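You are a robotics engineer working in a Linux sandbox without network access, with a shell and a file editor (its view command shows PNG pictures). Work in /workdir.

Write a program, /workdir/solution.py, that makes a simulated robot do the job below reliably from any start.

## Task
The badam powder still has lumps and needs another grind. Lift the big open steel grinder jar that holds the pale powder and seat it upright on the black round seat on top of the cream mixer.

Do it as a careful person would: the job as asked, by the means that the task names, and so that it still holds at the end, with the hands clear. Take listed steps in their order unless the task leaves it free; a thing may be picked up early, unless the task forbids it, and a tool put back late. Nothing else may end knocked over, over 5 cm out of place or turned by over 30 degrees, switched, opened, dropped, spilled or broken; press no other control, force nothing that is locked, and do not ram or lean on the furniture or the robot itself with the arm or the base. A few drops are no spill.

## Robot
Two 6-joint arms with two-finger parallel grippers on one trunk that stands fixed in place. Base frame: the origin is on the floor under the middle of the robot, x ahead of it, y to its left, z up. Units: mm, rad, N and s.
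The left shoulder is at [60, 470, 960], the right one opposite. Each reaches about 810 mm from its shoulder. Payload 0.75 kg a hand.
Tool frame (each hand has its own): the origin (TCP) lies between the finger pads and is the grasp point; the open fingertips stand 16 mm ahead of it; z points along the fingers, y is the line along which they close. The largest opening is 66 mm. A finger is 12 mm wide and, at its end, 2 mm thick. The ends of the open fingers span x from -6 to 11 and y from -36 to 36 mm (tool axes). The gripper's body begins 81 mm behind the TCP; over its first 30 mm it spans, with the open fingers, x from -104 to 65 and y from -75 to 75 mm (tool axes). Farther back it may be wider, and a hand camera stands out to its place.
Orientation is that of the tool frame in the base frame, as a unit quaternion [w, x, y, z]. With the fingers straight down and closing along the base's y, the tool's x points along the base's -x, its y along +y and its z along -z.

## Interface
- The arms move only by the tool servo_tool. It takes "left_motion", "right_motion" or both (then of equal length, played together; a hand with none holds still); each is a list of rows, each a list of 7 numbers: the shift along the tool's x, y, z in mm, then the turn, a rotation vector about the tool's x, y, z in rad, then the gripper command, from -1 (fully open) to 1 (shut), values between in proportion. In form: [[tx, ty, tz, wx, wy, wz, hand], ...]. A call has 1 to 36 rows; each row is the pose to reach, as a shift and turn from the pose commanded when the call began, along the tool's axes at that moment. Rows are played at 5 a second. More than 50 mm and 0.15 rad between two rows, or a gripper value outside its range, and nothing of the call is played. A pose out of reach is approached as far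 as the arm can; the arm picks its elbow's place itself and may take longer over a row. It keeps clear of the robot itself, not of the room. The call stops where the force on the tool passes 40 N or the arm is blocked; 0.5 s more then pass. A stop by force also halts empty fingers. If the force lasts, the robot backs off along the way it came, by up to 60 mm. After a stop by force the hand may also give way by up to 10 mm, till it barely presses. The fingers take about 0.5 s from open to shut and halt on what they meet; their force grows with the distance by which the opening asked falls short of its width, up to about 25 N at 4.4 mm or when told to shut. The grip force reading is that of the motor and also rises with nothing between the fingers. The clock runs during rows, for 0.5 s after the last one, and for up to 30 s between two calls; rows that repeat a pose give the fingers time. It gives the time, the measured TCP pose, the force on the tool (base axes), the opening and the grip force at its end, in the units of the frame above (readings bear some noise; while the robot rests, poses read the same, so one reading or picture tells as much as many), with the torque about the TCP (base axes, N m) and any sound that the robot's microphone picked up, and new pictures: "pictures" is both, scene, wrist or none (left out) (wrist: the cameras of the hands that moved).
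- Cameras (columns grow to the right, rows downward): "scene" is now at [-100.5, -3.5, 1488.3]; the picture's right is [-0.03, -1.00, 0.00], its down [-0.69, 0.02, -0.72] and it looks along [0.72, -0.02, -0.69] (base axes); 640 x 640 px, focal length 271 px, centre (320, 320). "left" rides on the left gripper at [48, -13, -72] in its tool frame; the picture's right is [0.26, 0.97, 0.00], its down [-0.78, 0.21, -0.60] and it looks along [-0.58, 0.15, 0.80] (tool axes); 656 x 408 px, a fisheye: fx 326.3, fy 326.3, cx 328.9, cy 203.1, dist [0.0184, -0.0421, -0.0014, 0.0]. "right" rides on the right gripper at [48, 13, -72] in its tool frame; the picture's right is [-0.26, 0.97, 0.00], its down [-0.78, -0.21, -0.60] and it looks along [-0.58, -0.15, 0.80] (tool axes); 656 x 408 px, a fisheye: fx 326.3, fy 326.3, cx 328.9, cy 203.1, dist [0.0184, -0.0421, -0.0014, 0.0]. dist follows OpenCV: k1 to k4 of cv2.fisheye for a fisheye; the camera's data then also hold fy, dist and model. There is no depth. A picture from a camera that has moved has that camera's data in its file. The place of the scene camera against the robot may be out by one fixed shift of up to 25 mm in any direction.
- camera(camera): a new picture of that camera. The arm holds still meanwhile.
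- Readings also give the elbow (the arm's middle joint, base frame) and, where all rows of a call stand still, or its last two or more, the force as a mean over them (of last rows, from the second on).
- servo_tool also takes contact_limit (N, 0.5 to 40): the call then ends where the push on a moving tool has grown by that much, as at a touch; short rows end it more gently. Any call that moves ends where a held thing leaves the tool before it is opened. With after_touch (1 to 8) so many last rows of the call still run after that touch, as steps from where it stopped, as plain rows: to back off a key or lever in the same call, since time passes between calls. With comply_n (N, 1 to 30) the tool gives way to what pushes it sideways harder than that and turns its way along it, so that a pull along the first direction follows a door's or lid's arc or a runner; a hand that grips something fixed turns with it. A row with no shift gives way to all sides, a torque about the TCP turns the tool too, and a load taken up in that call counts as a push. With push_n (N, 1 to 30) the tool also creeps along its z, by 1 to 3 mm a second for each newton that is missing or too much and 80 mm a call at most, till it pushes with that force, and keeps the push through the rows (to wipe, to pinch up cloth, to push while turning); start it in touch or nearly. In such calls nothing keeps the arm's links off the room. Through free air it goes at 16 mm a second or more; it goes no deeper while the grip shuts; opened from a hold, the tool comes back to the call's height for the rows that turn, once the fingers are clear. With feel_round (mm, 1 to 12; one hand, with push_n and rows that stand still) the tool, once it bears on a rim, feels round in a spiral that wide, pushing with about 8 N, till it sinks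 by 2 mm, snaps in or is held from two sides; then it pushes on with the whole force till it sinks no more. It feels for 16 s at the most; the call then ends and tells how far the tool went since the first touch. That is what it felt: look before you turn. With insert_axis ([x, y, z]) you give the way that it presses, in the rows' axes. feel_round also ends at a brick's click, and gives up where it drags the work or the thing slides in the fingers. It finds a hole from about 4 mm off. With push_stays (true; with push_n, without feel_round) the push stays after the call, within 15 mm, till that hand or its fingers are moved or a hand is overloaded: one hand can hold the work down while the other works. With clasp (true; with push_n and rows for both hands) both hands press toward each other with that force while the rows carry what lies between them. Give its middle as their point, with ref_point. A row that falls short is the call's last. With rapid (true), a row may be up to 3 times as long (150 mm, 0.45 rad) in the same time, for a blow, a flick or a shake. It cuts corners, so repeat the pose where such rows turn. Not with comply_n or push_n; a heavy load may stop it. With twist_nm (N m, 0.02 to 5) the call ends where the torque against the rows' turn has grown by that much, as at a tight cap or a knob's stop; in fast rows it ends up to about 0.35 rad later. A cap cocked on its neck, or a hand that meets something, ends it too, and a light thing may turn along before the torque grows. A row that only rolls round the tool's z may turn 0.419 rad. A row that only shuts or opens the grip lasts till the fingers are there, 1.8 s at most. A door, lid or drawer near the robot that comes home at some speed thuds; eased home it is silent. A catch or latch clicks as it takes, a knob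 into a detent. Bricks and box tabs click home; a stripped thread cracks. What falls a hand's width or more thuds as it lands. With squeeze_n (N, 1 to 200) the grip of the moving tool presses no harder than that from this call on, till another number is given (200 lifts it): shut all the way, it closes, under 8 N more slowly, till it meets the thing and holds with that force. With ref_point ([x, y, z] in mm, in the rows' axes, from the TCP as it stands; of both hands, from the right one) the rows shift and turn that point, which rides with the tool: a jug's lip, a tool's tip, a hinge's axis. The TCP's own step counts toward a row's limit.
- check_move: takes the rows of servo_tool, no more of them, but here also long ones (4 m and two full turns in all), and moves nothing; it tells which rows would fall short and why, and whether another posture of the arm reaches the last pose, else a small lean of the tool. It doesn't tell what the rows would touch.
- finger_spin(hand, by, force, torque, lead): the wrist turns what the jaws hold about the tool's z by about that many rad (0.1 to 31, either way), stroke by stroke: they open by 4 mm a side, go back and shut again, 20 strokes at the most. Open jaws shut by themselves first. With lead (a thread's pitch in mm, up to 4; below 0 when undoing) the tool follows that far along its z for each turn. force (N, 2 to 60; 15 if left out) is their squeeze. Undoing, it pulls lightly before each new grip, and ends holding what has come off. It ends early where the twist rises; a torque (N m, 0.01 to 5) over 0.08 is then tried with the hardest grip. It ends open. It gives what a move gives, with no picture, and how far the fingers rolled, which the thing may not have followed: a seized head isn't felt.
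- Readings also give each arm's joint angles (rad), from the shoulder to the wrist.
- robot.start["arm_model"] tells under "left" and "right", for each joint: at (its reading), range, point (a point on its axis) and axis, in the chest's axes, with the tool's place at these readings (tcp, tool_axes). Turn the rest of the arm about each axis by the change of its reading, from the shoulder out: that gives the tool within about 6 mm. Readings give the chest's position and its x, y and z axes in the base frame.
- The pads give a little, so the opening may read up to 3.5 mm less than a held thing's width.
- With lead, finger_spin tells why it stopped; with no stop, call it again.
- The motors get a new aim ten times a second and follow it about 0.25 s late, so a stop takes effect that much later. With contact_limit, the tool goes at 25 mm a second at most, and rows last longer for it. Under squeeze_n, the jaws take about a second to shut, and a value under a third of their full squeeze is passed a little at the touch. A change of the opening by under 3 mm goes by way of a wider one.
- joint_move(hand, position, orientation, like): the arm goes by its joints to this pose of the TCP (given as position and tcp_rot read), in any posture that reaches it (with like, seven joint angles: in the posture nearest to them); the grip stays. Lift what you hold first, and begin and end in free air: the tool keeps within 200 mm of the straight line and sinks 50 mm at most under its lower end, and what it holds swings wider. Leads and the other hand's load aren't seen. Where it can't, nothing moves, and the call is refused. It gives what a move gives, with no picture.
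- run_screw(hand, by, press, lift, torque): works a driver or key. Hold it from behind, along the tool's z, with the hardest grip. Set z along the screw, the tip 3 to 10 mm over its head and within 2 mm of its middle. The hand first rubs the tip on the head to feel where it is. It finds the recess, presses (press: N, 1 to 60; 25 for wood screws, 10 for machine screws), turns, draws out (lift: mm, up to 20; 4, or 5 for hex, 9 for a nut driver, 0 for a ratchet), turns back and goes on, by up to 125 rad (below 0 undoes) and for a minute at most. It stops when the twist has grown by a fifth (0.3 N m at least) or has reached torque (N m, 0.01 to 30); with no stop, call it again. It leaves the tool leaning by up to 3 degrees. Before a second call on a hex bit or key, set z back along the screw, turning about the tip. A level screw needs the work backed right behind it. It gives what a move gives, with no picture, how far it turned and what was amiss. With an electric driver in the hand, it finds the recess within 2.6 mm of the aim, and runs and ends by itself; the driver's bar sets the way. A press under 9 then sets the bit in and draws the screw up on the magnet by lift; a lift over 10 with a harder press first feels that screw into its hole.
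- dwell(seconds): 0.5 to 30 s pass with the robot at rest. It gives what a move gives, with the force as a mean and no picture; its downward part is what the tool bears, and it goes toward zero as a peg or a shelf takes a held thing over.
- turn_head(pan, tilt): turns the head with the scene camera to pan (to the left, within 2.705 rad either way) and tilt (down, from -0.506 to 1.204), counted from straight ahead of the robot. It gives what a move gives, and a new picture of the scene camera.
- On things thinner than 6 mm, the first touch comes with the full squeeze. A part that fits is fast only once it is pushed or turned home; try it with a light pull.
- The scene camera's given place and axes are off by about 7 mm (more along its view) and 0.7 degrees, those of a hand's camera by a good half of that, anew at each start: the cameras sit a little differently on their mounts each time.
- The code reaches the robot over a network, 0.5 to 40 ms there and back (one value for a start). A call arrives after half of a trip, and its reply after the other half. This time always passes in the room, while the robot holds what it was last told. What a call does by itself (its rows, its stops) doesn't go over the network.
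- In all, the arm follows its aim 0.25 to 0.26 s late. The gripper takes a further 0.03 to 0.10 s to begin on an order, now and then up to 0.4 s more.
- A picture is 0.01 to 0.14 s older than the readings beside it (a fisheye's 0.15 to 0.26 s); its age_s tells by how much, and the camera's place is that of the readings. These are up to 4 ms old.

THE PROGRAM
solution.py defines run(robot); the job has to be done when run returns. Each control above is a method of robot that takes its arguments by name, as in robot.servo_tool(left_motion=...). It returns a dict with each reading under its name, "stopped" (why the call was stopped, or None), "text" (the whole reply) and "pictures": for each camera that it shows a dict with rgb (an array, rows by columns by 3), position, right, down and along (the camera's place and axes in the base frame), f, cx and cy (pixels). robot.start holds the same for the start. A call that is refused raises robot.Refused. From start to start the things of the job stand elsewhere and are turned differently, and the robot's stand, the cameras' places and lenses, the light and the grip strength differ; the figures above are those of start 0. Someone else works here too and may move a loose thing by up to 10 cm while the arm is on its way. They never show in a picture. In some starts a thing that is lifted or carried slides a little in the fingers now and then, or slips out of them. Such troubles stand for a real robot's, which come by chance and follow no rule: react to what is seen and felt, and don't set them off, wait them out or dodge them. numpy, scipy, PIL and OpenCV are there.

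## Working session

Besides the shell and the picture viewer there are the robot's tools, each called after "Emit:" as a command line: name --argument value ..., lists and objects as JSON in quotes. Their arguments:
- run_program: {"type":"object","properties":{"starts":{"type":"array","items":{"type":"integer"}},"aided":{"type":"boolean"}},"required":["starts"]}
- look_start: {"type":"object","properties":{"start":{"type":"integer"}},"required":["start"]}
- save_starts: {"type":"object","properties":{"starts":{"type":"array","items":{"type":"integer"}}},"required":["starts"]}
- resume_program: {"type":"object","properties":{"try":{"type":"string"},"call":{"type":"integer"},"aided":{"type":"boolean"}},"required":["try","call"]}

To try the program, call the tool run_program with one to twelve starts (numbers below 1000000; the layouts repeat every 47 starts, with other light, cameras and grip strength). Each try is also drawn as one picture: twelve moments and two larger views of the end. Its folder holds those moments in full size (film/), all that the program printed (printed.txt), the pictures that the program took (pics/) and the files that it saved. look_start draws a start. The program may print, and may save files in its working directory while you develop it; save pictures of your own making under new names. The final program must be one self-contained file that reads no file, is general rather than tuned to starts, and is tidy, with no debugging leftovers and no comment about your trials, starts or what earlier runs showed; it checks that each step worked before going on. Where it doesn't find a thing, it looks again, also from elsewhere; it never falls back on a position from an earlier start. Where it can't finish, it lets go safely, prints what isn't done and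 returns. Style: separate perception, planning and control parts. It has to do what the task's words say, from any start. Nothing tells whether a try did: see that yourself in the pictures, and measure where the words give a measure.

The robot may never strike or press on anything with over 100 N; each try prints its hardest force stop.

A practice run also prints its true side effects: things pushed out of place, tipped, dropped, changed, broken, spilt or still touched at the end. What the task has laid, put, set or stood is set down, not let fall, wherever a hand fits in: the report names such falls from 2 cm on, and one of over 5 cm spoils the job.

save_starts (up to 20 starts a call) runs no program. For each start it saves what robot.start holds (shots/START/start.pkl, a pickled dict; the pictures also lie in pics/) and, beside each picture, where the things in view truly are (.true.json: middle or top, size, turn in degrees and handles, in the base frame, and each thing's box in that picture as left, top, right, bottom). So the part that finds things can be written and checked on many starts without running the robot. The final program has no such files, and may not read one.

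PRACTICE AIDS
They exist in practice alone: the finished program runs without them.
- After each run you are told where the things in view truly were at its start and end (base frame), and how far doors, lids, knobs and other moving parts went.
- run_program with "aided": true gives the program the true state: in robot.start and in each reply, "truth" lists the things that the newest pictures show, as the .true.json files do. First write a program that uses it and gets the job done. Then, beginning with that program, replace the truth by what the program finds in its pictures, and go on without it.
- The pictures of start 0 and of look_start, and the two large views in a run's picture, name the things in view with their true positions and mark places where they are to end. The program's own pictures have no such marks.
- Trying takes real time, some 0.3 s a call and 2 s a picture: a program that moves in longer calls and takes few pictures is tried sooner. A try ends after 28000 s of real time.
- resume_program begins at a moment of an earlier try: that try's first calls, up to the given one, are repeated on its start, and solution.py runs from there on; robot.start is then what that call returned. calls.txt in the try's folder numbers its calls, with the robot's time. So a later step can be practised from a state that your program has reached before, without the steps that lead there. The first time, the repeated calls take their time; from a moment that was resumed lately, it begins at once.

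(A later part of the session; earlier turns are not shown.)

```bash
cd /workdir && cat src/p2_plan.py src/p3_control.py
```

```text
# ======================================================================================================
# Planning
# ======================================================================================================

UPPER_ARM, FOREARM, HAND_LENGTH = 306.0, 300.0, 200.0
PINCH_RADIUS = 63.0
PINCH_ROLL = 4.0                        # outward roll of the hand that lays the fingers along the wall
DROOP = 9.0                             # how far the lifted jar's weight prises it round in the fingers
CARRY_LEAN = 20.0                       # with more lean the hanging jar tips in the fingers
EASY_SPAN, MAX_SPAN = 545.0, 598.0      # from shoulder to wrist
MAX_LIFT_LOAD = 42.0                    # sag of the shoulder (mrad) beyond which it may not rise
CLEARANCE = 20.0
HAND_POINTS = np.array([[x * wide, y * out, z]
                        for wide, out, z in ((9, 36, 16), (15, 50, -20), (20, 65, -55))
                        for x in (-1, 1) for y in (-1, 1)]
                       + [[x, y, -81] for x in (-104, -20, 65) for y in (-75, 0, 75)]
                       + [[65, y, -55] for y in (-35, 35)], float)

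Pinch = namedtuple("Pinch", "angle side lean")
Slide = namedtuple("Slide", "hand pinch path turns carry")


def pinch_depth(lean):
    """A leaning finger goes less deep, or its thick part would come down on the rim."""
    return 27.0 - 0.4 * lean


def pinch_pose(rim, pinch, turned=0.0):
    """The tool's pose with one finger inside the rim (given by its centre) and one outside."""
    angle = pinch.angle + turned
    out = heading(angle)
    axes = turn(np.cross(UP, out) * np.radians(PINCH_ROLL)) @ tool_axes(angle + 90.0 * pinch.side, pinch.lean)
    return rim + PINCH_RADIUS * out - pinch_depth(pinch.lean) * UP, axes


def backed_off(position, axes, above_rim):
    """The place along the tool's axis where the fingertips of a pinch pose are above the rim."""
    steepness = -axes[2, 2]
    return position - axes[:, 2] * (16.0 + (pinch_depth(np.degrees(np.arccos(steepness))) + above_rim) / steepness)


def wrist_offset(shoulder, position, axes):
    return position - HAND_LENGTH * axes[:, 2] - shoulder


def shoulder_sag(elbow_radius, wrist_radius, load_moment):
    """How far (mrad) the shoulder gives under the arm and a load (N mm)."""
    return 0.035 * elbow_radius + 0.04 * wrist_radius + 0.0051 * load_moment


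def lift_load(shoulder, rim, position, axes):
    wrist = wrist_offset(shoulder, position, axes)
    rise = np.arctan2(wrist[2], norm(wrist[:2])) + np.arccos(min(1.0, norm(wrist) / (UPPER_ARM + FOREARM)))
    return shoulder_sag(UPPER_ARM * np.cos(rise), norm(wrist[:2]), JAR_WEIGHT * norm((rim - shoulder)[:2]))


def gap_to_mixer(mixer, xy):
    d = np.abs((xy - mixer.xy) @ yawed(mixer.yaw)[:2, :2]) - (MIXER_HALF_WIDTH - MIXER_CORNER)
    return norm(np.maximum(d, 0.0)) + np.minimum(d.max(-1), 0.0) - MIXER_CORNER


def jar_gap(mixer, path, handles):
    """Room between the mixer and the jar with its handle, at each point of a path."""
    tips = path + HANDLE_REACH * heading(handles)[..., :2]
    return np.minimum(gap_to_mixer(mixer, path) - FOOT_RADIUS, gap_to_mixer(mixer, tips) - HANDLE_HALF_WIDTH)


def hand_gap(mixer, position, axes):
    points = position + HAND_POINTS @ axes.T
    above = points[:, 2] - SEAT_Z
    beside_boss = np.maximum(norm(points[:, :2] - mixer.xy) - FOOT_RADIUS, above - BOSS_HEIGHT)
    return min(np.maximum(gap_to_mixer(mixer, points[:, :2]), above).min(), beside_boss.min())


def clear_of_handle(pinch, handle):
    """A leaning hand needs more room behind the pinch than ahead of it."""
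    ahead = wrap(handle - pinch.angle) * pinch.side
    return ahead > 42.0 or ahead < -(45.0 if pinch.lean <= CARRY_LEAN else 95.0)


def pinch_options(shoulder, jar, mixer, leans, max_span):
    """Reachable pinches with a cost for each."""
    rim = at_height(jar.xy, RIM_Z)
    options = []
    for lean in leans:
        for side in (-1, 1):
            for aside in range(10, 101, 10):
                pinch = Pinch(bearing(shoulder - rim) + side * aside, side, lean)
                position, axes = pinch_pose(rim, pinch)
                span = max(norm(wrist_offset(shoulder, p, axes))
                           for p in (position, backed_off(position, axes, 25.0)))
                if span < max_span and clear_of_handle(pinch, jar.handle) and hand_gap(mixer, position, axes) > 12.0:
                    near_handle = max(0.0, 65.0 - abs(wrap(jar.handle - pinch.angle))) / 15.0
                    options.append((max(0.0, span - EASY_SPAN) / 8.0 + lean / 20.0 + near_handle, pinch))
    return options


def slide_options(jar, mixer, goals):
    """Free ways over the table to the goals, curving round the mixer and turning the jar as needed."""
    t = np.linspace(0.0, 1.0, 25)[:, None]
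    needed = np.minimum(CLEARANCE, jar_gap(mixer, jar.xy, np.array(jar.handle)) - 2.0 + 40.0 * t[:, 0] ** 2)
    options = []
    for goal in goals:
        corner = np.array([goal[0], jar.xy[1]])
        for turned in (0, -15, 15, -30, 30, -45, 45, -60, 60):
            for bend in (0.0, 0.5, 1.0):
                via = (1.0 - bend) * (jar.xy + goal) / 2.0 + bend * corner
                path = (1.0 - t) ** 2 * jar.xy + 2.0 * t * (1.0 - t) * via + t ** 2 * goal
                turns = turned * t[:, 0]
                gap = jar_gap(mixer, path, jar.handle + turns)
                if np.all(gap > needed):
                    tight = max(0.0, 2.0 * CLEARANCE - gap[8:].min()) / 8.0
                    options.append((abs(turned) / 25.0 + tight + bend / 4.0, path, turns))
                    break
    return options


def cheapest_slide(hand, shoulder, mixer, pinches, slides, end_cost, carry):
    """The best pair of pinch and way along which the hand itself stays clear, as (cost, slide)."""
    ranked = []
    for pinch_cost, pinch in pinches:
        for slide_cost, path, turns in slides:
            extra = end_cost(pinch, path[-1], turns[-1])
            if extra is not None:
                ranked.append((pinch_cost + slide_cost + extra, Slide(hand, pinch, path, turns, carry)))
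    for cost, slide in sorted(ranked, key=lambda item: item[0]):
        poses = [pinch_pose(at_height(xy, RIM_Z), slide.pinch, turned)
                 for xy, turned in zip(slide.path[::3], slide.turns[::3])]
        if all(hand_gap(mixer, *pose) > 10.0 and norm(wrist_offset(shoulder, *pose)) < MAX_SPAN for pose in poses):
            return cost, slide
    return np.inf, None


def spots(mixer, edge_x, shoulder, nearest, farthest):
    """Places on the table in front of the mixer's right side, within a range from the left shoulder."""
    grid = [np.array([edge_x + ahead, mixer.xy[1] - aside])
            for ahead in (60, 70, 80, 100, 120) for aside in range(90, 300, 15)]
    return [xy for xy in grid if nearest < norm(xy - shoulder[:2]) < farthest]


def plan_slide(shoulders, jar, mixer, edge_x):
    """Slide the jar to where the left hand can lift it, or else to where that hand can take it over."""
    left = shoulders["left"]

    def lift_cost(pinch, goal, turned):
        rim = at_height(goal, RIM_Z)
        load = lift_load(left, rim, *pinch_pose(rim, pinch, turned))
        aside = wrap(pinch.angle + turned - bearing(left - rim)) * pinch.side
        near_edge = max(0.0, edge_x + 80.0 - goal[0]) / 15.0
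        return max(0.0, load - 36.0) / 1.5 + near_edge if load < MAX_LIFT_LOAD and -20.0 < aside < 100.0 else None

    cost, slide = cheapest_slide("left", left, mixer, pinch_options(left, jar, mixer, [CARRY_LEAN], 568.0),
                                 slide_options(jar, mixer, spots(mixer, edge_x, left, 400.0, 520.0)), lift_cost, True)
    if slide:
        return slide

    choices = []
    slides = slide_options(jar, mixer, spots(mixer, edge_x + 30.0, left, 560.0, 610.0))
    for hand, shoulder in shoulders.items():
        def handover_cost(pinch, goal, turned):
            span = norm(wrist_offset(shoulder, *pinch_pose(at_height(goal, RIM_Z), pinch, turned)))
            pushing = 1.0 - np.cos(np.radians(pinch.angle - bearing(goal - jar.xy)))
            return max(0.0, span - EASY_SPAN) / 8.0 + pushing

        pinches = pinch_options(shoulder, jar, mixer, [20.0, 30.0, 40.0, 50.0], MAX_SPAN)
        choices.append(cheapest_slide(hand, shoulder, mixer, pinches, slides, handover_cost, False))
    cost, slide = min(choices, key=lambda item: item[0])
    if slide is None:
        raise Trouble("neither hand can get at the jar's rim")
    return slide


def park_pose(hand):
    side = 1.0 if hand == "left" else -1.0
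    return np.array([290.0, 350.0 * side, 1110.0]), tool_axes(-30.0 * side, 0.0)


def jar_view_pose(shoulder, xy):
    """From here the hand's camera sees the whole jar just beyond the fingertips."""
    toward, distance = bearing(xy - shoulder[:2]), norm(xy - shoulder[:2])
    radius = min(distance - 130.0, 480.0)
    position = at_height(shoulder[:2], RIM_Z + 160.0) + radius * heading(toward)
    return position, tool_axes(toward, np.interp(distance - radius, [130.0, 330.0], [15.0, 42.0]))


def side_view_pose(xy, toward):
    """From here the right hand's camera sees a place between its fingers, from the table up to a carried jar."""
    return at_height(xy, SEAT_Z + 55.0) - 280.0 * heading(toward), tool_axes(toward + 6.0, 47.0)


def seating_turn(shoulder, mixer, slide):
    """How far to turn the jar on its way to the seat, so that the arm need not stretch."""
    return wrap(bearing(shoulder[:2] - mixer.xy) + 32.0 * slide.pinch.side - slide.pinch.angle - slide.turns[-1])


def is_over_boss(jar, seat):
    """Whether the jar's hollow foot has come down round the seat's boss."""
    return norm((jar.origin - seat)[:2]) < 9.0 and jar.origin[2] < seat[2] + 11.0


def is_seated(jar, seat, gap):
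    """Whether no part of the jar's foot is more than a gap above the seat."""
    return is_over_boss(jar, seat) and jar.origin[2] + FOOT_RADIUS * np.radians(tilt_of(jar)) < seat[2] + gap


class Hold:
    """How the jar rides in a hand, from the tool's pose and the jar's at one moment."""

    def __init__(self, pose, jar):
        position, axes = pose
        self.foot, self.axis = (jar.origin - position) @ axes, jar.axes[:, 2] @ axes
        self.upright_axes = turn(righting(jar.axes[:, 2])) @ axes

    @property
    def bite(self):
        """How far the rim is above the tool's centre point."""
        return RIM_HEIGHT + self.foot @ self.axis

    def jar_at(self, pose):
        position, axes = pose
        return Body(position + axes @ self.foot, turn(-righting(axes @ self.axis)))

    def pose_for(self, foot, turned=0.0):
        """The tool's pose that has the jar upright with its foot at a point."""
        axes = yawed(turned) @ self.upright_axes
        return foot - axes @ self.foot, axes

    def pinch_of(self, jar):
        """The tool's pose for taking a jar at the same place of its rim again, at the full depth."""
        rim = jar.origin + RIM_HEIGHT * jar.axes[:, 2]
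        position, axes = self.pose_for(rim - RIM_HEIGHT * UP)
        return at_height(position, rim[2] - pinch_depth(CARRY_LEAN)), axes

    def drooping(self, pose):
        """The hold to be expected once the jar hangs in the fingers."""
        jar, position = self.jar_at(pose), pose[0]
        droop = turn(-np.cross(UP, heading(bearing(position - jar.origin))) * np.radians(DROOP))
        return Hold(pose, Body(position + droop @ (jar.origin - position), droop @ jar.axes))

# ======================================================================================================
# Control
# ======================================================================================================


class Chain:
    """Kinematics of one arm, from the robot's own model."""

    def __init__(self, start, hand):
        model = start["arm_model"][hand]
        chest, origin = np.array(start["chest axes"]).T, np.array(start["chest position"])
        self.active = [i for i, (low, high) in enumerate(model["range"]) if high > low]
        self.home = np.array(model["at"])[self.active]
        self.limits = np.array(model["range"])[self.active].T
        self.points = np.array(model["point"])[self.active] @ chest.T + origin
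        axes = np.array(model["axis"])[self.active] @ chest.T
        self.axes = axes / norm(axes)[:, None]
        self.tcp = chest @ model["tcp"] + origin
        self.tool = orthonormal(chest @ np.array(model["tool_axes"]).T)
        self.shoulder = self.points[1]

    def forward(self, joints):
        """The tool's position, its axes and the Jacobian."""
        rotation, shift, axes, points = np.eye(3), np.zeros(3), [], []
        for axis, point, step in zip(self.axes, self.points, turn(self.axes * (joints - self.home)[:, None])):
            axes.append(rotation @ axis)
            points.append(rotation @ point + shift)
            shift = shift + rotation @ (point - step @ point)
            rotation = rotation @ step
        position = rotation @ self.tcp + shift
        jacobian = np.vstack([np.cross(axes, position - np.array(points)).T, np.array(axes).T])
        return position, rotation @ self.tool, jacobian

    def inverse(self, position, axes, joints):
        weights = np.array([1.0, 1.0, 1.0, 200.0, 200.0, 200.0])
        for _ in range(60):
            at, rotation, jacobian = self.forward(joints)
            miss = np.r_[position - at, rotvec_of(axes @ rotation.T)] * weights
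            jacobian = jacobian * weights[:, None]
            step = np.linalg.solve(jacobian.T @ jacobian + 25.0 * np.eye(6), jacobian.T @ miss)
            joints = np.clip(joints + step * min(1.0, 0.3 / (np.abs(step).max() + 1e-9)), *self.limits)
            if np.abs(step).max() < 1e-4:
                break
        if norm(miss) > 4.0:
            raise Trouble("a pose is out of reach")
        return joints


class Arm:
    """Moves one soft arm, leading each joint by what gravity and friction will take away."""

    def __init__(self, robot, hand, readings):
        self.robot, self.hand, self.readings = robot, hand, readings
        self.chain = Chain(robot.start, hand)
        self.grip, self.load, self.trim = -1.0, 0.0, np.zeros(6)
        self.aim = self.joints + self.lead(self.joints, 0.0, 0.0)

    @property
    def joints(self):
        return np.array(self.readings[self.hand + "_joint angles"])[self.chain.active]

    @property
    def pose(self):
        return self.chain.forward(self.joints)[:2]

    @property
    def opening(self):
        return self.readings[self.hand + "_grip_width"]

    def lead(self, joints, directions, load):
        jacobian = self.chain.forward(joints)[2]
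        tool = -jacobian[2, 1]
        elbow, wrist = tool + jacobian[2, 2], tool + jacobian[2, 4] * np.cos(joints[3])
        gravity = np.array([0.0, -shoulder_sag(elbow, wrist, load * tool), -(0.022 + 0.0028 * load) * (tool - elbow),
                            0.0, 0.007 * load * jacobian[2, 4], 0.0])
        friction = np.array([2.0, 9.5 + 0.37 * abs(gravity[1]), 4.0, 3.0, 3.0, 3.0])
        return (gravity + directions * friction) / 1000.0 + self.trim

    def send(self, aims):
        """Play joint aims as rows; returns why the call was stopped, or None."""
        origin, frame, _ = self.chain.forward(self.aim)
        rows = []
        for aim in aims:
            position, axes, _ = self.chain.forward(aim)
            rows.append([float(v) for v in (*(position - origin) @ frame, *rotvec_of(frame.T @ axes), self.grip)])
        reply = self.robot.servo_tool(pictures="none", **{self.hand + "_motion": rows})
        self.readings.update(reply)
        self.aim = aims[-1]
        if reply["stopped"]:
            self.aim = self.joints + self.lead(self.joints, np.eye(6)[1], self.load) - self.trim
        return reply["stopped"]

    def follow(self, path, load):
        """Run through joint angles while the load changes to the one given, then ease off the friction."""
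        reached, directions, aims = self.joints, np.zeros(6), [self.aim]
        for i, joints in enumerate(path):
            ahead = path[min(i + 2, len(path) - 1)] - reached
            directions = np.where(np.abs(ahead) > 0.002, np.sign(ahead), directions * (i >= len(path) - 2))
            reached = np.where(directions * (joints - reached) > 0.0, joints, reached)
            aims.append(joints + self.lead(joints, directions, np.interp(i + 1, [0, 4], [self.load, load])))
        self.load = load
        aims += [aims[-1]] * 2 + [path[-1] + self.lead(path[-1], 0.0, load)] * 2
        rows = []
        for a, b in zip(aims, aims[1:]):
            (p, r, _), (q, s, _) = self.chain.forward(a), self.chain.forward(b)
            parts = int(max(norm(q - p) / 45.0, norm(rotvec_of(r.T @ s)) / 0.135)) + 1
            rows += [a + (b - a) * (k + 1) / parts for k in range(parts)]
        for first in range(0, len(rows), 36):
            stopped = self.send(rows[first:first + 36])
            if stopped:
                return stopped
        return None

    def joint_path(self, poses, step):
        joints, (position, axes), path = self.joints, self.pose, []
        for goal, goal_axes in poses:
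            rotvec = rotvec_of(axes.T @ goal_axes)
            parts = int(max(norm(goal - position) / step, norm(rotvec) / (0.003 * step))) + 1
            for share in np.arange(1, parts + 1) / parts:
                joints = self.chain.inverse(position + (goal - position) * share, axes @ turn(rotvec * share), joints)
                path.append(joints)
            position, axes = goal, goal_axes
        return path

    def through(self, poses, step=25.0, load=None):
        """Go through tool poses, step mm a row. Friction alone can trip the force stop, so go on after
        a stop for as long as the arm makes headway."""
        load = self.load if load is None else load
        idle = 0
        while idle < 3:
            before = self.pose[0]
            path = self.joint_path(poses, step)
            stopped = self.follow(path, load)
            if not stopped:
                return path[-1]
            if self.grip > 0.0:
                self.check_grip()
            nearest = int(np.argmin([norm(position - self.pose[0]) for position, _ in poses]))
            poses = poses[min(nearest + 1, len(poses) - 1):] if nearest else poses
            idle += 1 if norm(poses[-1][0] - before) - norm(poses[-1][0] - self.pose[0]) < 5.0 else 0.25
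        raise Trouble("the %s arm is held up (%s)" % (self.hand, stopped))

    def to(self, position, axes, step=25.0, load=None, tolerance=None):
        """Go to a pose in a straight line; with a tolerance, trim away what is left of the miss."""
        joints = self.through([(position, axes)], step, load)
        for _ in range(2 if tolerance else 0):
            if norm(self.pose[0] - position) < tolerance:
                break
            trim, self.trim = self.trim, np.clip(self.trim + 0.7 * (joints - self.joints), -0.03, 0.03)
            if self.follow(self.joint_path([(position, axes)], step), self.load):
                self.trim = trim
                break

    def fingers(self, grip):
        self.grip = grip
        self.send([self.aim] * 6)

    def park(self):
        position, axes = park_pose(self.hand)
        if norm(position - self.pose[0]) > 30.0:
            self.to(position, axes, step=40.0)

    def holds(self):
        return 1.0 < self.opening < 14.0

    def check_grip(self):
        if not self.holds():
            raise Trouble("the jar left the fingers")

    def picture(self):
        return View(self.robot.camera(camera=self.hand)["pictures"][self.hand], self.hand)
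```

```bash
cd /workdir && cat src/p4_job.py; cat src/p5_debug.py
```

```text
# ======================================================================================================
# The job
# ======================================================================================================

HEAD_POSES = ((0.15, 0.8), (-0.15, 0.9), (0.4, 0.7))
LIFT_VIEW, SEAT_VIEWS, SPARE_VIEWS = 68.0, (22.0, 58.0), (70.0, 38.0)           # headings of the right hand's looks
CARRY_Z, READY_Z = SEAT_Z + BOSS_HEIGHT + 35.0, SEAT_Z + BOSS_HEIGHT + 15.0     # heights of the jar's foot
RETRY_TURNS = (16.0, 16.0, -46.0, 14.0)
MAX_ROUNDS = 16


class Job:
    def __init__(self, robot):
        self.robot = robot
        readings = dict(robot.start)
        self.arms = {hand: Arm(robot, hand, readings) for hand in ("left", "right")}
        self.left, self.right = self.arms["left"], self.arms["right"]
        self.mixer = None
        self.busy_arm = None        # the arm whose fingers are at the rim
        self.hold = None
        self.stand = None           # where the jar's foot stood before it was lifted
        self.aloft = False
        self.hold_at_seat = None    # the last hold over the mixer, for as long as the jar may be there
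        self.side = None            # the side of the pinch that carries the jar
        self.moves = self.regrips = self.retries = 0

    # ---- finding the jar

    def survey(self):
        for pan, tilt in HEAD_POSES:
            try:
                return survey_table(View(self.robot.turn_head(pan=pan, tilt=tilt)["pictures"]["scene"]))
            except Trouble as trouble:
                missing = trouble
        raise missing

    def has_moved(self, survey):
        """Whether the head camera now shows the jar elsewhere; a hand in the way tells nothing."""
        view = View(self.robot.camera(camera="scene")["pictures"]["scene"])
        try:
            return norm(along_sight(view, spot_rim(view).origin, RIM_Z) - survey.jar_xy) > 8.0
        except Trouble:
            return False

    def see_rim(self, arm, xy, reach):
        """The rim as a hand sees it. It is known to be level, which shows how the hand truly leans.
        Returns the rim's centre, the turn from the hand's reading to its true lean, and the view."""
        view = arm.picture()
        rim = find_rim(view, xy, reach)
        levelling, position = turn(righting(rim.axes[:, 2])), arm.pose[0]
        centre = position + levelling @ (rim.origin - position)
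        NOTE("rim", arm, centre, levelling)
        return centre, levelling, view.anchor(rim, Body(centre, levelling @ rim.axes))

    def locate(self):
        """Find the jar, its handle, the mixer and the table's edge. Returns the jar and the edge's x."""
        for arm in self.arms.values():
            arm.park()
        survey = self.survey()
        evidence = survey.handle_evidence
        for arm in self.arms.values():
            arm.to(*jar_view_pose(arm.chain.shoulder, survey.jar_xy), step=40.0)
            centre, _, view = self.see_rim(arm, survey.jar_xy, 70)
            evidence = evidence + handle_evidence(view, Body(centre, np.eye(3)))
            handle = handle_heading(evidence)
            if handle is not None:
                break
            arm.park()
        else:
            handle = wrap(float(np.argmax(evidence)))
        if self.moves < 3 and self.has_moved(survey):
            self.moves += 1
            raise Trouble("the jar was moved while it was looked for")
        self.mixer = Mixer(centre[:2] - survey.jar_from_mixer, survey.mixer_yaw)
        NOTE("located", Jar(centre[:2], handle), self.mixer, survey.front_room)
        return Jar(centre[:2], handle), self.mixer.xy[0] - survey.front_room

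    # ---- on the table

    def aim_at_rim(self, arm, jar, pinch):
        """Look at the rim from just above the pinch; returns its centre and the pose to pinch it in."""
        position, axes = pinch_pose(at_height(jar.xy, RIM_Z), pinch)
        for higher in (20.0, 50.0):
            arm.to(backed_off(position, axes, 25.0) + higher * UP, axes, step=35.0)
            try:
                centre, levelling, _ = self.see_rim(arm, jar.xy, 70)
                break
            except Trouble as trouble:
                missing = trouble
        else:
            raise missing
        if norm(centre - at_height(jar.xy, RIM_Z)) > (22.0 if arm is self.left else 35.0) + 12.0 * self.moves:
            self.moves += 1
            raise Trouble("the jar is no longer where it was")
        self.mixer = Mixer(self.mixer.xy + 0.5 * (centre[:2] - jar.xy), self.mixer.yaw)
        centre = at_height(centre, (centre[2] + RIM_Z) / 2.0)
        return centre, (pinch_pose(centre, pinch)[0], levelling.T @ axes)

    def pinch(self, arm, position, axes):
        """Put one finger inside the rim and one outside, and shut them."""
        arm.to(backed_off(position, axes, 25.0), axes, step=15.0, tolerance=3.0)
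        self.busy_arm = arm
        arm.to(position, axes, step=10.0)
        NOTE("straddle", arm, position)
        if (position - arm.pose[0]) @ axes[:, 2] > 8.0:
            raise Trouble("the fingers did not get down over the rim")
        arm.fingers(1.0)
        if not arm.holds():
            raise Trouble("the fingers did not close on the rim")

    def slide(self, arm, jar, slide):
        """Pinch the rim and slide the jar along the planned way; returns where its foot ends."""
        centre, pose = self.aim_at_rim(arm, jar, slide.pinch)
        self.pinch(arm, *pose)
        foot = centre - RIM_HEIGHT * UP
        hold = Hold(pose, Body(foot, np.eye(3)))
        path = slide.path + np.outer(np.linspace(1.0, 0.5, len(slide.path)), foot[:2] - slide.path[0])
        poses = [hold.pose_for(at_height(xy, foot[2]), turned) for xy, turned in zip(path, slide.turns)]
        arm.through(poses[1:], step=16.0)
        NOTE("slid", arm, poses[-1][0])
        if not arm.holds() or norm(arm.pose[0] - poses[-1][0]) > 25.0:
            raise Trouble("the jar did not slide along")
        return at_height(hold.jar_at(arm.pose).origin, TABLE_Z)

    def let_go(self):
        """Open the fingers and draw them off the rim."""
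        arm = self.busy_arm
        arm.load, self.aloft = 0.0, False
        arm.fingers(-1.0)
        position, axes = arm.pose
        arm.to(backed_off(position, axes, 30.0), axes, step=12.0)
        self.busy_arm = None

    # ---- in the air

    @property
    def seat(self):
        return at_height(self.mixer.xy, SEAT_Z)

    @property
    def outward(self):
        return heading(bearing(self.seat - self.left.chain.shoulder))

    @property
    def approach(self):
        """Above the seat and a little short of it: the loaded arm moves best downward and outward."""
        return at_height(self.seat, CARRY_Z) - 10.0 * self.outward

    def bring_foot_to(self, foot, step, load=JAR_WEIGHT, tolerance=None):
        self.left.to(*self.hold.pose_for(foot), step=step, load=load, tolerance=tolerance)
        self.left.check_grip()

    def side_view(self):
        """A picture of the right hand, set right by the mixer in it."""
        view = self.right.picture()
        return view.anchor(find_seat(view, self.mixer), Body(self.seat, yawed(self.mixer.yaw)))

    def see_jar(self, views, reach, leeway):
        """Measure the carried jar's pose and note how it now rides in the hand."""
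        jar = find_foot(views, self.hold.jar_at(self.left.pose), reach, leeway)
        NOTE("jar", jar, self.hold.jar_at(self.left.pose), Hold(self.left.pose, jar).bite)
        self.hold = Hold(self.left.pose, jar)
        return jar

    def check_bite(self, least):
        if self.hold.bite < least:
            self.regrips += 1
            raise Trouble("the jar slid in the fingers")

    def lift(self, foot):
        """Raise the jar to carrying height while the right hand watches that it does not slide."""
        standing = Body(foot, np.eye(3))
        self.right.to(*side_view_pose(foot, LIFT_VIEW), step=40.0)
        seen = find_foot([self.right.picture()], standing, 50, 25.0)
        hold = Hold(self.left.pose, standing)
        NOTE("standing", seen, standing, hold.bite)
        least_bite = hold.bite - min(7.0 + 2.0 * self.regrips, 15.0)
        self.stand, self.hold, self.aloft = foot, hold.drooping(self.left.pose), True
        self.bring_foot_to(foot + 25.0 * UP, 13.0)
        self.see_jar([self.right.picture().anchor(seen, standing)], 50, 10.0)
        self.check_bite(least_bite - 6.0)
        self.bring_foot_to(at_height(foot, CARRY_Z), 13.0, tolerance=6.0)
        self.see_jar([self.side_view()], 50, 15.0)
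        self.check_bite(least_bite)

    def carry(self, slide):
        """Bring the jar to where its approach to the seat begins."""
        goal = self.hold.pose_for(self.approach, seating_turn(self.left.chain.shoulder, self.mixer, slide))
        self.right.park()
        self.side, self.hold_at_seat = slide.pinch.side, Hold(goal, self.hold.jar_at(goal))
        self.left.through([self.hold.pose_for(at_height(self.stand, CARRY_Z)), goal], step=14.0)
        self.left.check_grip()

    def set_down(self):
        """Take the jar back to where it stood and stand it there."""
        jar = self.hold.jar_at(self.left.pose)
        foot, self.hold = jar.origin, Hold(self.left.pose, jar)
        if norm((foot - self.stand)[:2]) > 40.0:
            self.right.park()
            self.left.through([self.hold.pose_for(at_height(xy, CARRY_Z)) for xy in (foot, self.stand)],
                              step=10.0, load=JAR_WEIGHT)
        self.bring_foot_to(self.stand + 10.0 * UP, 13.0, tolerance=5.0)
        self.bring_foot_to(self.stand - 10.0 * UP, 5.0)
        self.bring_foot_to(self.stand - 6.0 * UP, 5.0, load=0.0)

    # ---- at the mixer

    def seat_views(self, headings):
        views = []
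        for toward in headings:
            position, axes = side_view_pose(self.mixer.xy, toward)
            if norm(position - self.right.pose[0]) > 20.0:
                self.right.to(position, axes, step=40.0)
            views.append(self.side_view())
        return views

    def see_jar_over_seat(self, headings, reach, leeway):
        try:
            jar = self.see_jar(self.seat_views(headings), reach, leeway)
        except Trouble:
            jar = self.see_jar(self.seat_views(SPARE_VIEWS), 60, 25.0)
        self.hold_at_seat = self.hold
        return jar

    def back_to_approach(self):
        foot = self.hold.jar_at(self.left.pose).origin
        self.left.through([self.hold.pose_for(at_height(foot, max(foot[2], READY_Z))),
                           self.hold.pose_for(self.approach)], step=8.0, load=JAR_WEIGHT)
        self.left.check_grip()

    def line_up(self):
        """Bring the jar's foot upright over the middle of the seat."""
        self.see_jar_over_seat(SEAT_VIEWS, 40, 20.0)
        ready = at_height(self.seat, READY_Z) - self.outward
        for attempt in range(8):
            miss = self.hold.jar_at(self.left.pose).origin - ready
            if miss @ self.outward > 3.0 or miss[2] < -10.0:
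                self.back_to_approach()
            self.bring_foot_to(ready, 5.0, tolerance=3.0)
            jar = self.see_jar_over_seat(SEAT_VIEWS[-1:], 30, 5.0)
            if norm((jar.origin - ready)[:2]) < 3.0 + 0.5 * attempt and tilt_of(jar) < 4.0:
                return
        raise Trouble("the jar does not come to rest over the seat")

    def lower(self):
        """Lower the jar over the seat's boss and let the seat take its weight.
        Returns whether it went all the way down."""
        self.bring_foot_to(self.seat - 4.0 * UP, 4.0)
        if not is_over_boss(self.see_jar_over_seat(SEAT_VIEWS[-1:], 30, 5.0), self.seat):
            return False
        self.bring_foot_to(self.seat - 3.0 * UP, 4.0, load=0.0)
        return self.see_jar_over_seat(SEAT_VIEWS[-1:], 30, 5.0).origin[2] < SEAT_Z + self.allowed_gap

    def put_on_seat(self):
        for _ in range(5):
            self.line_up()
            if self.lower():
                return self.let_go()
            self.lift_and_turn()
        raise Trouble("the jar does not go down on the seat")

    def lift_and_turn(self):
        """Raise a jar that hangs on the seat's lugs, and turn it for the next try."""
        self.back_to_approach()
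        self.left.to(*self.hold.pose_for(self.approach, self.side * RETRY_TURNS[self.retries % len(RETRY_TURNS)]), step=14.0)
        self.left.check_grip()
        self.retries += 1

    @property
    def allowed_gap(self):
        return 2.4 + 0.3 * min(self.retries, 6)

    def jar_on_mixer(self):
        """The pose of the jar if it stands on the mixer, else None."""
        for headings in (SEAT_VIEWS[::-1], SPARE_VIEWS):
            try:
                return find_foot(self.seat_views(headings), Body(self.seat + 5.0 * UP, np.eye(3)), 40, 15.0)
            except Trouble:
                pass
        return None

    def take_again(self, jar):
        """Pinch a jar that stands askew on the mixer and lift it off."""
        position, axes = self.hold_at_seat.pinch_of(jar)
        self.left.to(backed_off(position, axes, 40.0), axes, step=25.0)
        self.pinch(self.left, position, axes)
        self.hold, self.aloft = Hold(self.left.pose, jar), True
        self.lift_and_turn()

    # ---- all in all

    def fetch(self):
        """Slide the jar nearer and, if the left hand can lift it there, bring it over the seat.
        Returns whether it is over the seat."""
        jar, edge_x = self.locate()
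        self.hold_at_seat = None
        slide = plan_slide({hand: arm.chain.shoulder for hand, arm in self.arms.items()}, jar, self.mixer, edge_x)
        NOTE("plan", slide.hand, slide.pinch, slide.path[-1], slide.turns[-1], slide.carry)
        arm = self.arms[slide.hand]
        (self.right if arm is self.left else self.left).park()
        foot = self.slide(arm, jar, slide)
        if slide.carry:
            self.lift(foot)
            self.carry(slide)
        return slide.carry

    def release(self):
        """Stand the jar down if it is in the air, and let go of it."""
        if self.aloft and self.left.holds():
            self.set_down()
        if self.busy_arm:
            self.let_go()

    def one_round(self):
        """Go on from wherever the jar is; returns True once it is seen seated with the hands clear."""
        self.release()
        self.left.park()
        jar = self.jar_on_mixer() if self.hold_at_seat else None
        NOTE("final", jar, self.mixer) if jar else None
        if jar and is_seated(jar, self.seat, self.allowed_gap + 0.5):
            self.right.park()
            return True
        if jar:
            self.take_again(jar)
        elif not self.fetch():
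            return False
        self.put_on_seat()
        return False

    def run(self):
        """Returns None when the jar is seated, else what kept it from that."""
        hindrance = "the jar does not stay on the seat"
        for _ in range(MAX_ROUNDS):
            try:
                if self.one_round():
                    return None
            except (Trouble, self.robot.Refused) as trouble:
                hindrance = trouble
                print("Starting over: %s." % trouble)
        for step in (self.release, self.left.park, self.right.park):
            try:
                step()
            except (Trouble, self.robot.Refused) as trouble:
                return "%s, and then %s" % (hindrance, trouble)
        return hindrance


def run(robot):
    hindrance = Job(robot).run()
    if hindrance:
        print("Not done: the jar is not seated on the mixer, since %s." % hindrance)
    else:
        print("The jar is seated on the mixer.")


import json, time
np.set_printoptions(precision=1,suppress=True,linewidth=200)
DBG={}; LOG=[]; FULL=open('full.txt','w'); SPY=[]
def fmt(x):
    if isinstance(x,Body): return 'Body(%s tilt %s)'%(x.origin,np.degrees(righting(x.axes[:,2]))[:2])
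    if isinstance(x,Arm): return '%s@%s w%.1f'%(x.hand,x.pose[0],x.opening)
    if isinstance(x,np.ndarray) and x.shape==(3,3): return 'rot%s'%np.degrees(rotvec_of(x))
    if isinstance(x,tuple): return '('+' '.join(fmt(y) for y in x)+')'
    if isinstance(x,float): return '%.1f'%x
    return str(x)
def NOTE(tag,*a):
    s=SPY[0]; line='%d t%.0f %s '%(s.n,s.t,tag)+' '.join(fmt(x) for x in a)+' '+str({k:round(float(x),2) for k,x in DBG.items()})+s.true(); DBG.clear()
    print(line,file=FULL,flush=True)
    if LOG and LOG[-1]['tag']=='?': LOG[-1]['tag']=tag; json.dump(LOG,open('log.json','w'))
class Spy:
    def __init__(s,r): s.r=r; s.start=r.start; s.T={}; s.n=0; s.t=0; s.note(r.start); s.Refused=r.Refused
    def note(s,d):
        for t in d.get('truth',[]): s.T[t['name']]=t
        s.pin=any(t['name']=='big grinder jar lid pin' for t in d.get('truth',[])); s.fresh=any(t['name']=='big grinder jar' for t in d.get('truth',[]))
    def true(s):
        t=s.T.get('big grinder jar')
        return '' if not t else ' | T%s %s yaw %.0f tilt %s'%('' if s.fresh else 'old',np.array(t['centre'])-26.5*heading(t['yaw'])-73*UP,t['yaw'],t['tilt'])
    def __getattr__(s,k):
        def f(**kw):
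            d=getattr(s.r,k)(**kw); s.n+=1; s.note(d); s.t=d.get('time',s.t)
            if k=='servo_tool':
                h='left' if 'left_motion' in kw else 'right'
                print('   ',s.n,h[0],'t%.0f'%d['time'],np.array(d[h+'_position']),'F',np.array(d[h+'_wrist_force']).round(),'w',d[h+'_grip_width'],s.true(),d['stopped'] or '',file=FULL,flush=True)
            else:
                LOG.append(dict(call=s.n,camera=kw.get('camera','scene'),tag='?',T=dict(s.T),fresh=s.fresh,pin=s.pin)); json.dump(LOG,open('log.json','w'))
            return d
        return f
_run=run; _init=Trouble.__init__
def _told(s,*a): _init(s,*a); NOTE('TROUBLE',*a)
Trouble.__init__=_told
def run(robot):
    SPY.append(Spy(robot)); _run(SPY[0]); NOTE('end')
OFF=None
if OFF:
    _lu=Job.line_up
    def _off(self):
        Job.line_up=_lu; m=self.mixer; _lu(self)
        _b=Job.bring_foot_to
        def _bf(self,foot,step,**k):
            Job.bring_foot_to=_b; _b(self,foot+np.r_[OFF,0]*1.5,step,**k)
        Job.bring_foot_to=_bf
    Job.line_up=_off
```

```bash
cd /workdir && cat dev/show.sh; for s in 54 61 15; do echo == $s; dev/show.sh runs/030_start$s | cut -c1-260; done
```

```text
#!/bin/bash
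for d in "$@"; do echo "== $d"; grep -v '^    ' $d/full.txt | sed -e "s/'//g" -e 's/  */ /g' | cut -c1-200; grep -E '^    .*[a-z]{4,} ' $d/full.txt | grep -v -E 'tilt [0-9]+ $' | cut -c1-220; done
== 54
== runs/030_start54
5 t10 rim left@[ 372.8 134.4 1064.7] w65.9 [462.2 43.2 902.6] rot[-4.5 3.4 0. ] {mscore: 0.36, mmet: 0.99, score: 0.48, met: 0.89} | T [457.9 46.2 760. ] yaw -150 tilt 0
6 t10 located ([462.2 43.2] -149.0) ([533.2 267.1] 0.1) 249.0 {hbest: 0.56, hrival: 0.28, score: 0.49, met: 0.97} | T [457.9 46.2 760. ] yaw -150 tilt 0
6 t10 plan left (93.3 -1 20.0) [354.2 117.1] 0.0 True {} | T [457.9 46.2 760. ] yaw -150 tilt 0
8 t14 rim left@[435.3 108.8 963.6] w65.9 [461.5 52. 902.9] rot[-4. 2.9 0. ] {met: 0.96} | T [457.9 46.2 760. ] yaw -150 tilt 0
10 t18 straddle left@[456.7 114. 885.3] w65.9 [457.9 114.9 884.7] {} | T [457.9 46.2 760. ] yaw -150 tilt 0
12 t27 slid left@[353.6 183.3 886.4] w4.1 [350.2 184.4 884.7] {} | T [359.9 126.3 760. ] yaw -142 tilt 0
14 t30 standing Body([349.3 129.7 751.9] tilt [ 2.5 -2.2]) Body([358.8 118.6 760. ] tilt [0. 0.]) 17.5 {met: 0.67} | T [359.9 126.3 761. ] yaw -142 tilt 0
16 t33 jar Body([367.2 111.1 790.2] tilt [-0. 5.6]) Body([358.3 117.9 783.1] tilt [-0.4 -0.1]) 23.5 {met: 0.54} | T [361.2 121.4 786. ] yaw -147 tilt 5
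18 t37 jar Body([355.8 123.6 965.7] tilt [ 1.2 -1.2]) Body([357.9 120.6 963.1] tilt [-0.8 -0.2]) 23.8 {met: 0.9} | T [354.9 127.2 965. ] yaw -150 tilt 2
24 t54 jar Body([518.8 279.3 960.8] tilt [ 0.4 -1.4]) Body([521. 276.1 967.2] tilt [-0.3 -0.5]) 17.3 {met: 0.82} | T [518.8 279.2 961. ] yaw -119 tilt 1
26 t57 jar Body([531.2 273.1 947.3] tilt [-1. -0.5]) Body([531.5 272.6 946.9] tilt [-0.4 -0.2]) 18.4 {met: 0.91} | T [529.8 271.2 946. ] yaw -119 tilt 1
28 t62 jar Body([534.6 272.6 915.6] tilt [ 0.6 -0.1]) Body([536.8 272.8 915.5] tilt [-0.2 1.1]) 18.4 {met: 0.67} | T [532.2 272.9 915. ] yaw -120 tilt 0
30 t65 jar Body([535.7 272.1 914.1] tilt [ 2.7 -0.5]) Body([538.9 278.9 911.6] tilt [-0.5 0.8]) 18.8 {met: 0.64} | T [532.6 273.7 915. ] yaw -121 tilt 3
36 t77 jar Body([529.3 282. 965.5] tilt [-3.1 3.8]) Body([521.9 276.8 966. ] tilt [-0.7 -0.2]) 19.0 {met: 0.86} | T [522.4 277.1 963. ] yaw -137 tilt 5
38 t81 jar Body([531. 274.6 947.6] tilt [-0.8 -0.1]) Body([531.4 275.6 947. ] tilt [-0.8 -0. ]) 19.8 {met: 0.9} | T [529.7 272.7 947. ] yaw -138 tilt 1
40 t86 jar Body([533.8 269.3 910.6] tilt [ 0.1 -0.1]) Body([534.8 270.9 909.9] tilt [-0.3 0.4]) 20.1 {met: 0.88} | T [531.7 269.7 910. ] yaw -138 tilt 0
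42 t88 jar Body([534.4 270.2 911.8] tilt [0.1 1.1]) Body([533.6 270.4 911.7] tilt [0.1 0.6]) 20.1 {met: 0.87} | T [531.7 270.7 911. ] yaw -138 tilt 1
48 t100 final Body([533.4 270.1 910.3] tilt [0.3 0. ]) ([532.9 271.6] 0.1) {met: 0.78} | T [531.7 270.7 910. ] yaw -138 tilt 0
49 t105 end {} | T [531.7 270.7 910. ] yaw -138 tilt 0
== 61
== runs/030_start61
5 t9 rim left@[ 365. 101. 1061.2] w66.0 [518.2 -26. 911.8] rot[-0.6 -1.5 0. ] {mscore: 0.31, mmet: 0.99, score: 0.52, met: 0.96} | T [515.7 -32.4 760. ] yaw 85 tilt 0
6 t9 located ([518.2 -26. ] 84.0) ([579.2 225.3] 1.6) 246.0 {hbest: 0.88, hrival: 0.16, score: 0.52, met: 0.98} | T [515.7 -32.4 760. ] yaw 85 tilt 0
6 t9 plan right (-175.9 -1 20.0) [423.2 30.3] 15.0 False {} | T [515.7 -32.4 760. ] yaw 85 tilt 0
9 t17 rim right@[452.9 -52.8 963.7] w66.0 [513.3 -37.7 906.1] rot[ 0.6 -1.3 0. ] {met: 0.9} | T [515.7 -32.4 760. ] yaw 85 tilt 0
11 t22 straddle right@[449.3 -43.3 882.3] w66.0 [450.5 -42.2 886.3] {} | T [515.7 -32.4 760. ] yaw 85 tilt 0
13 t30 slid right@[365. -0.9 883.9] w4.8 [361.2 3.8 886.3] {} | T [420. 14.5 760. ] yaw 90 tilt 0
19 t44 rim left@[ 315.6 108.6 1062.6] w66.0 [425.4 20.4 912.6] rot[-0.6 -1.8 0. ] {mscore: 0.33, mmet: 0.93, score: 0.48, met: 1.02} | T [420. 14.5 760. ] yaw 90 tilt 0
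20 t44 located ([425.4 20.4] 91.0) ([580.2 225.9] 1.6) 246.0 {hbest: 0.7, hrival: 0.16, score: 0.48, met: 0.88} | T [420. 14.5 760. ] yaw 90 tilt 0
20 t44 plan left (179.1 1 20.0) [394.2 135.9] 0.0 True {} | T [420. 14.5 760. ] yaw 90 tilt 0
22 t47 rim left@[358.6 42. 964. ] w66.0 [428.5 16.3 911.7] rot[-0.2 -1.9 0. ] {met: 0.84} | T [420. 14.5 760. ] yaw 90 tilt 0
25 t54 straddle left@[365.9 17.7 890.1] w66.0 [365.6 17.2 889.1] {} | T [420. 14.5 760. ] yaw 90 tilt 0
27 t62 slid left@[332.8 131.3 890.8] w2.8 [332.8 134.8 889.1] {} | T [390.6 125.5 760. ] yaw 87 tilt 0
29 t66 standing Body([386.9 125.3 747.1] tilt [ 3.6 -3. ]) Body([397.6 127.9 760. ] tilt [0. 0.]) 13.6 {met: 0.84} | T [390.6 125.5 761. ] yaw 87 tilt 0
31 t68 jar Body([397.4 124.5 763.9] tilt [-0.3 -2.3]) Body([398.9 126.5 788. ] tilt [0.5 0. ]) -7.7 {met: 0.7} | T [393.5 124.5 763. ] yaw 89 tilt 2
31 t68 TROUBLE the jar slid in the fingers {} | T [393.5 124.5 763. ] yaw 89 tilt 2
41 t91 rim left@[ 280.6 211. 1064.9] w65.6 [397.8 129.8 912.1] rot[-0.3 -2. 0. ] {mscore: 0.19, mmet: 0.72, score: 0.44, met: 0.94} | T [393.1 123.5 760. ] yaw 88 tilt 0
42 t91 located ([397.8 129.8] 90.0) ([582.7 228.1] -0.4) 255.0 {hbest: 0.75, hrival: -0.08, score: 0.44, met: 0.93} | T [393.1 123.5 760. ] yaw 88 tilt 0
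42 t91 plan left (174.8 1 20.0) [387.7 138.1] 0.0 True {} | T [393.1 123.5 760. ] yaw 88 tilt 0
44 t94 rim left@[334.1 158.2 963.7] w65.6 [400.1 124.4 911.3] rot[ 0.1 -1.9 0. ] {met: 0.8} | T [393.1 123.5 760. ] yaw 88 tilt 0
46 t100 straddle left@[337.9 130. 891.7] w65.6 [337.3 130.1 888.9] {} | T [393.1 123.5 760. ] yaw 88 tilt 0
48 t108 slid left@[328.6 140. 891. ] w2.8 [326.1 141.1 888.9] {} | T [386.7 129.6 760. ] yaw 85 tilt 0
50 t111 standing Body([383.2 129.3 747. ] tilt [ 3. -2.8]) Body([393.1 132.9 760. ] tilt [0. 0.]) 13.5 {met: 0.83} | T [386.7 129.6 760. ] yaw 85 tilt 0
52 t114 jar Body([404.4 129.3 792.8] tilt [3.4 4.6]) Body([392.9 132.6 786. ] tilt [ 0.3 -0.4]) 13.9 {met: 0.8} | T [392.1 130.5 792. ] yaw 88 tilt 5
54 t118 jar Body([388. 139.6 967.4] tilt [-1.6 -0.9]) Body([391.1 133.9 966.3] tilt [-0.1 -0.5]) 15.2 {met: 1.0} | T [386. 130.5 967. ] yaw 90 tilt 2
60 t135 jar Body([575.5 229.4 967.9] tilt [ 0.4 -0.4]) Body([573.2 230.5 968.7] tilt [-0. -0.3]) 14.6 {met: 0.95} | T [571.5 224.1 968. ] yaw 102 tilt 0
62 t138 jar Body([582.9 228.1 946.9] tilt [-0.1 -0.1]) Body([582.6 227.6 947. ] tilt [-0. -0.2]) 14.2 {met: 0.96} | T [579. 222.2 947. ] yaw 103 tilt 0
64 t143 jar Body([584. 225.5 910.2] tilt [-0. 0.1]) Body([585.6 226.3 910.6] tilt [-0. 0.4]) 14.2 {met: 0.95} | T [580.4 221.3 911. ] yaw 104 tilt 0
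66 t145 jar Body([584. 226.1 910. ] tilt [ 0.1 -0. ]) Body([585.8 226.2 910.3] tilt [0.1 0.4]) 14.3 {met: 0.95} | T [580.4 222.3 910. ] yaw 104 tilt 0
72 t158 final Body([584.3 226.8 910.1] tilt [-0. -0.1]) ([583.9 225.4] -0.4) {met: 0.96} | T [580.4 222.3 910. ] yaw 104 tilt 0
73 t163 end {} | T [580.4 222.3 910. ] yaw 104 tilt 0
== 15
== runs/030_start15
5 t10 rim left@[ 378.7 110.3 1063. ] w65.9 [ 597.2 -107.6 906.6] rot[-1. -2.2 0. ] {mscore: 0.33, mmet: 0.94, score: 0.52, met: 0.99} | T [ 596.4 -124.8 760. ] yaw -123 tilt 0
6 t10 located ([ 597.2 -107.6] -120.0) ([525.3 235.9] 0.9) 246.0 {hbest: 0.4, hrival: 0.0, score: 0.53, met: 0.92} | T [ 596.4 -124.8 760. ] yaw -123 tilt 0
6 t10 plan right (-216.0 -1 30.0) [409.3 25.9] 0.0 False {} | T [ 596.4 -124.8 760. ] yaw -123 tilt 0
9 t17 rim right@[524.6 -94.5 963.2] w65.9 [ 594.3 -134.9 913.1] rot[-5.6 -4.3 0. ] {met: 0.95} | T [ 596.4 -124.8 760. ] yaw -123 tilt 0
11 t22 straddle right@[542.2 -97.9 893.1] w65.9 [543.3 -97.8 893.8] {} | T [ 596.4 -124.8 760. ] yaw -123 tilt 0
13 t30 slid right@[359.3 45.4 893.1] w3.3 [356.8 49.3 893.8] {} | T [404.8 23. 762. ] yaw -124 tilt 2
19 t42 rim left@[ 327.5 117.9 1060.7] w65.9 [409.8 36.5 908.8] rot[-2.3 -0.8 0. ] {mscore: 0.32, mmet: 0.95, score: 0.54, met: 0.99} | T [405.8 24. 760. ] yaw -124 tilt 0
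20 t42 located ([409.8 36.5] -117.0) ([531.9 229.4] 0.9) 249.0 {hbest: 0.45, hrival: 0.16, score: 0.53, met: 0.88} | T [405.8 24. 760. ] yaw -124 tilt 0
20 t42 plan left (88.9 -1 20.0) [342.9 124.4] 0.0 True {} | T [405.8 24. 760. ] yaw -124 tilt 0
22 t46 rim left@[388.3 103. 961.8] w65.9 [411.2 30.4 907.6] rot[-1. -0.3 0. ] {met: 0.89} | T [405.8 24. 760. ] yaw -124 tilt 0
25 t53 straddle left@[412.6 92.7 887.8] w65.9 [412.5 93.4 887. ] {} | T [405.8 24. 760. ] yaw -124 tilt 0
27 t61 slid left@[346.7 181.4 888.8] w3.0 [344.9 184.3 887. ] {} | T [339.4 118.2 760. ] yaw -123 tilt 0
29 t65 standing Body([358. 118.3 766.6] tilt [-1.4 -5.4]) Body([346.4 116.7 760. ] tilt [0. 0.]) 16.3 {met: 0.76} | T [339.4 118.2 760. ] yaw -123 tilt 0
31 t67 jar Body([346.7 112.1 787.4] tilt [1.6 1.8]) Body([347.7 116.8 785.1] tilt [-0.4 0.3]) 16.3 {met: 0.56} | T [338. 117.3 786. ] yaw -130 tilt 3
33 t72 jar Body([341.9 129.8 965.2] tilt [-1.9 0.3]) Body([346.4 120.1 964.2] tilt [-0.8 -0.2]) 18.3 {met: 0.87} | T [337.4 121. 963. ] yaw -131 tilt 2
39 t88 jar Body([527. 236.8 957.4] tilt [-1.2 -0. ]) Body([523.7 233.8 967.1] tilt [-0.7 0.1]) 9.1 {met: 0.63} | T [525.2 229.3 957. ] yaw -97 tilt 2
41 t91 jar Body([533.1 232.2 946.9] tilt [-1.9 0.1]) Body([531. 229.2 944.4] tilt [-0.8 -0.3]) 12.4 {met: 0.86} | T [530.2 223.3 946. ] yaw -97 tilt 2
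43 t94 jar Body([533.6 230.1 947.4] tilt [-0.6 0.2]) Body([533.9 229.7 948.7] tilt [-0.7 0.3]) 11.0 {met: 0.85} | T [529.7 222.2 947. ] yaw -98 tilt 1
47 t99 jar Body([532.7 228.6 948.5] tilt [-0.5 0.1]) Body([532.3 228.2 948.4] tilt [-0.1 0. ]) 11.5 {met: 0.88} | T [529.7 221.2 948. ] yaw -98 tilt 1
49 t104 jar Body([533.3 225.5 910.2] tilt [-0.2 0.2]) Body([534.7 226. 910.2] tilt [-0.1 0.4]) 11.7 {met: 0.84} | T [530.7 219.2 910. ] yaw -98 tilt 0
51 t106 jar Body([533.7 225.3 909.6] tilt [ 0.3 -0.5]) Body([535.2 224.3 910.8] tilt [0.2 0.5]) 10.9 {met: 0.83} | T [531.7 219.2 910. ] yaw -98 tilt 0
57 t118 final Body([534.5 226.3 909.7] tilt [-0.2 -0.1]) ([532.7 226.3] 0.9) {met: 0.8} | T [531.7 219.2 910. ] yaw -98 tilt 0
58 t124 end {} | T [531.7 219.2 910. ] yaw -98 tilt 0
```

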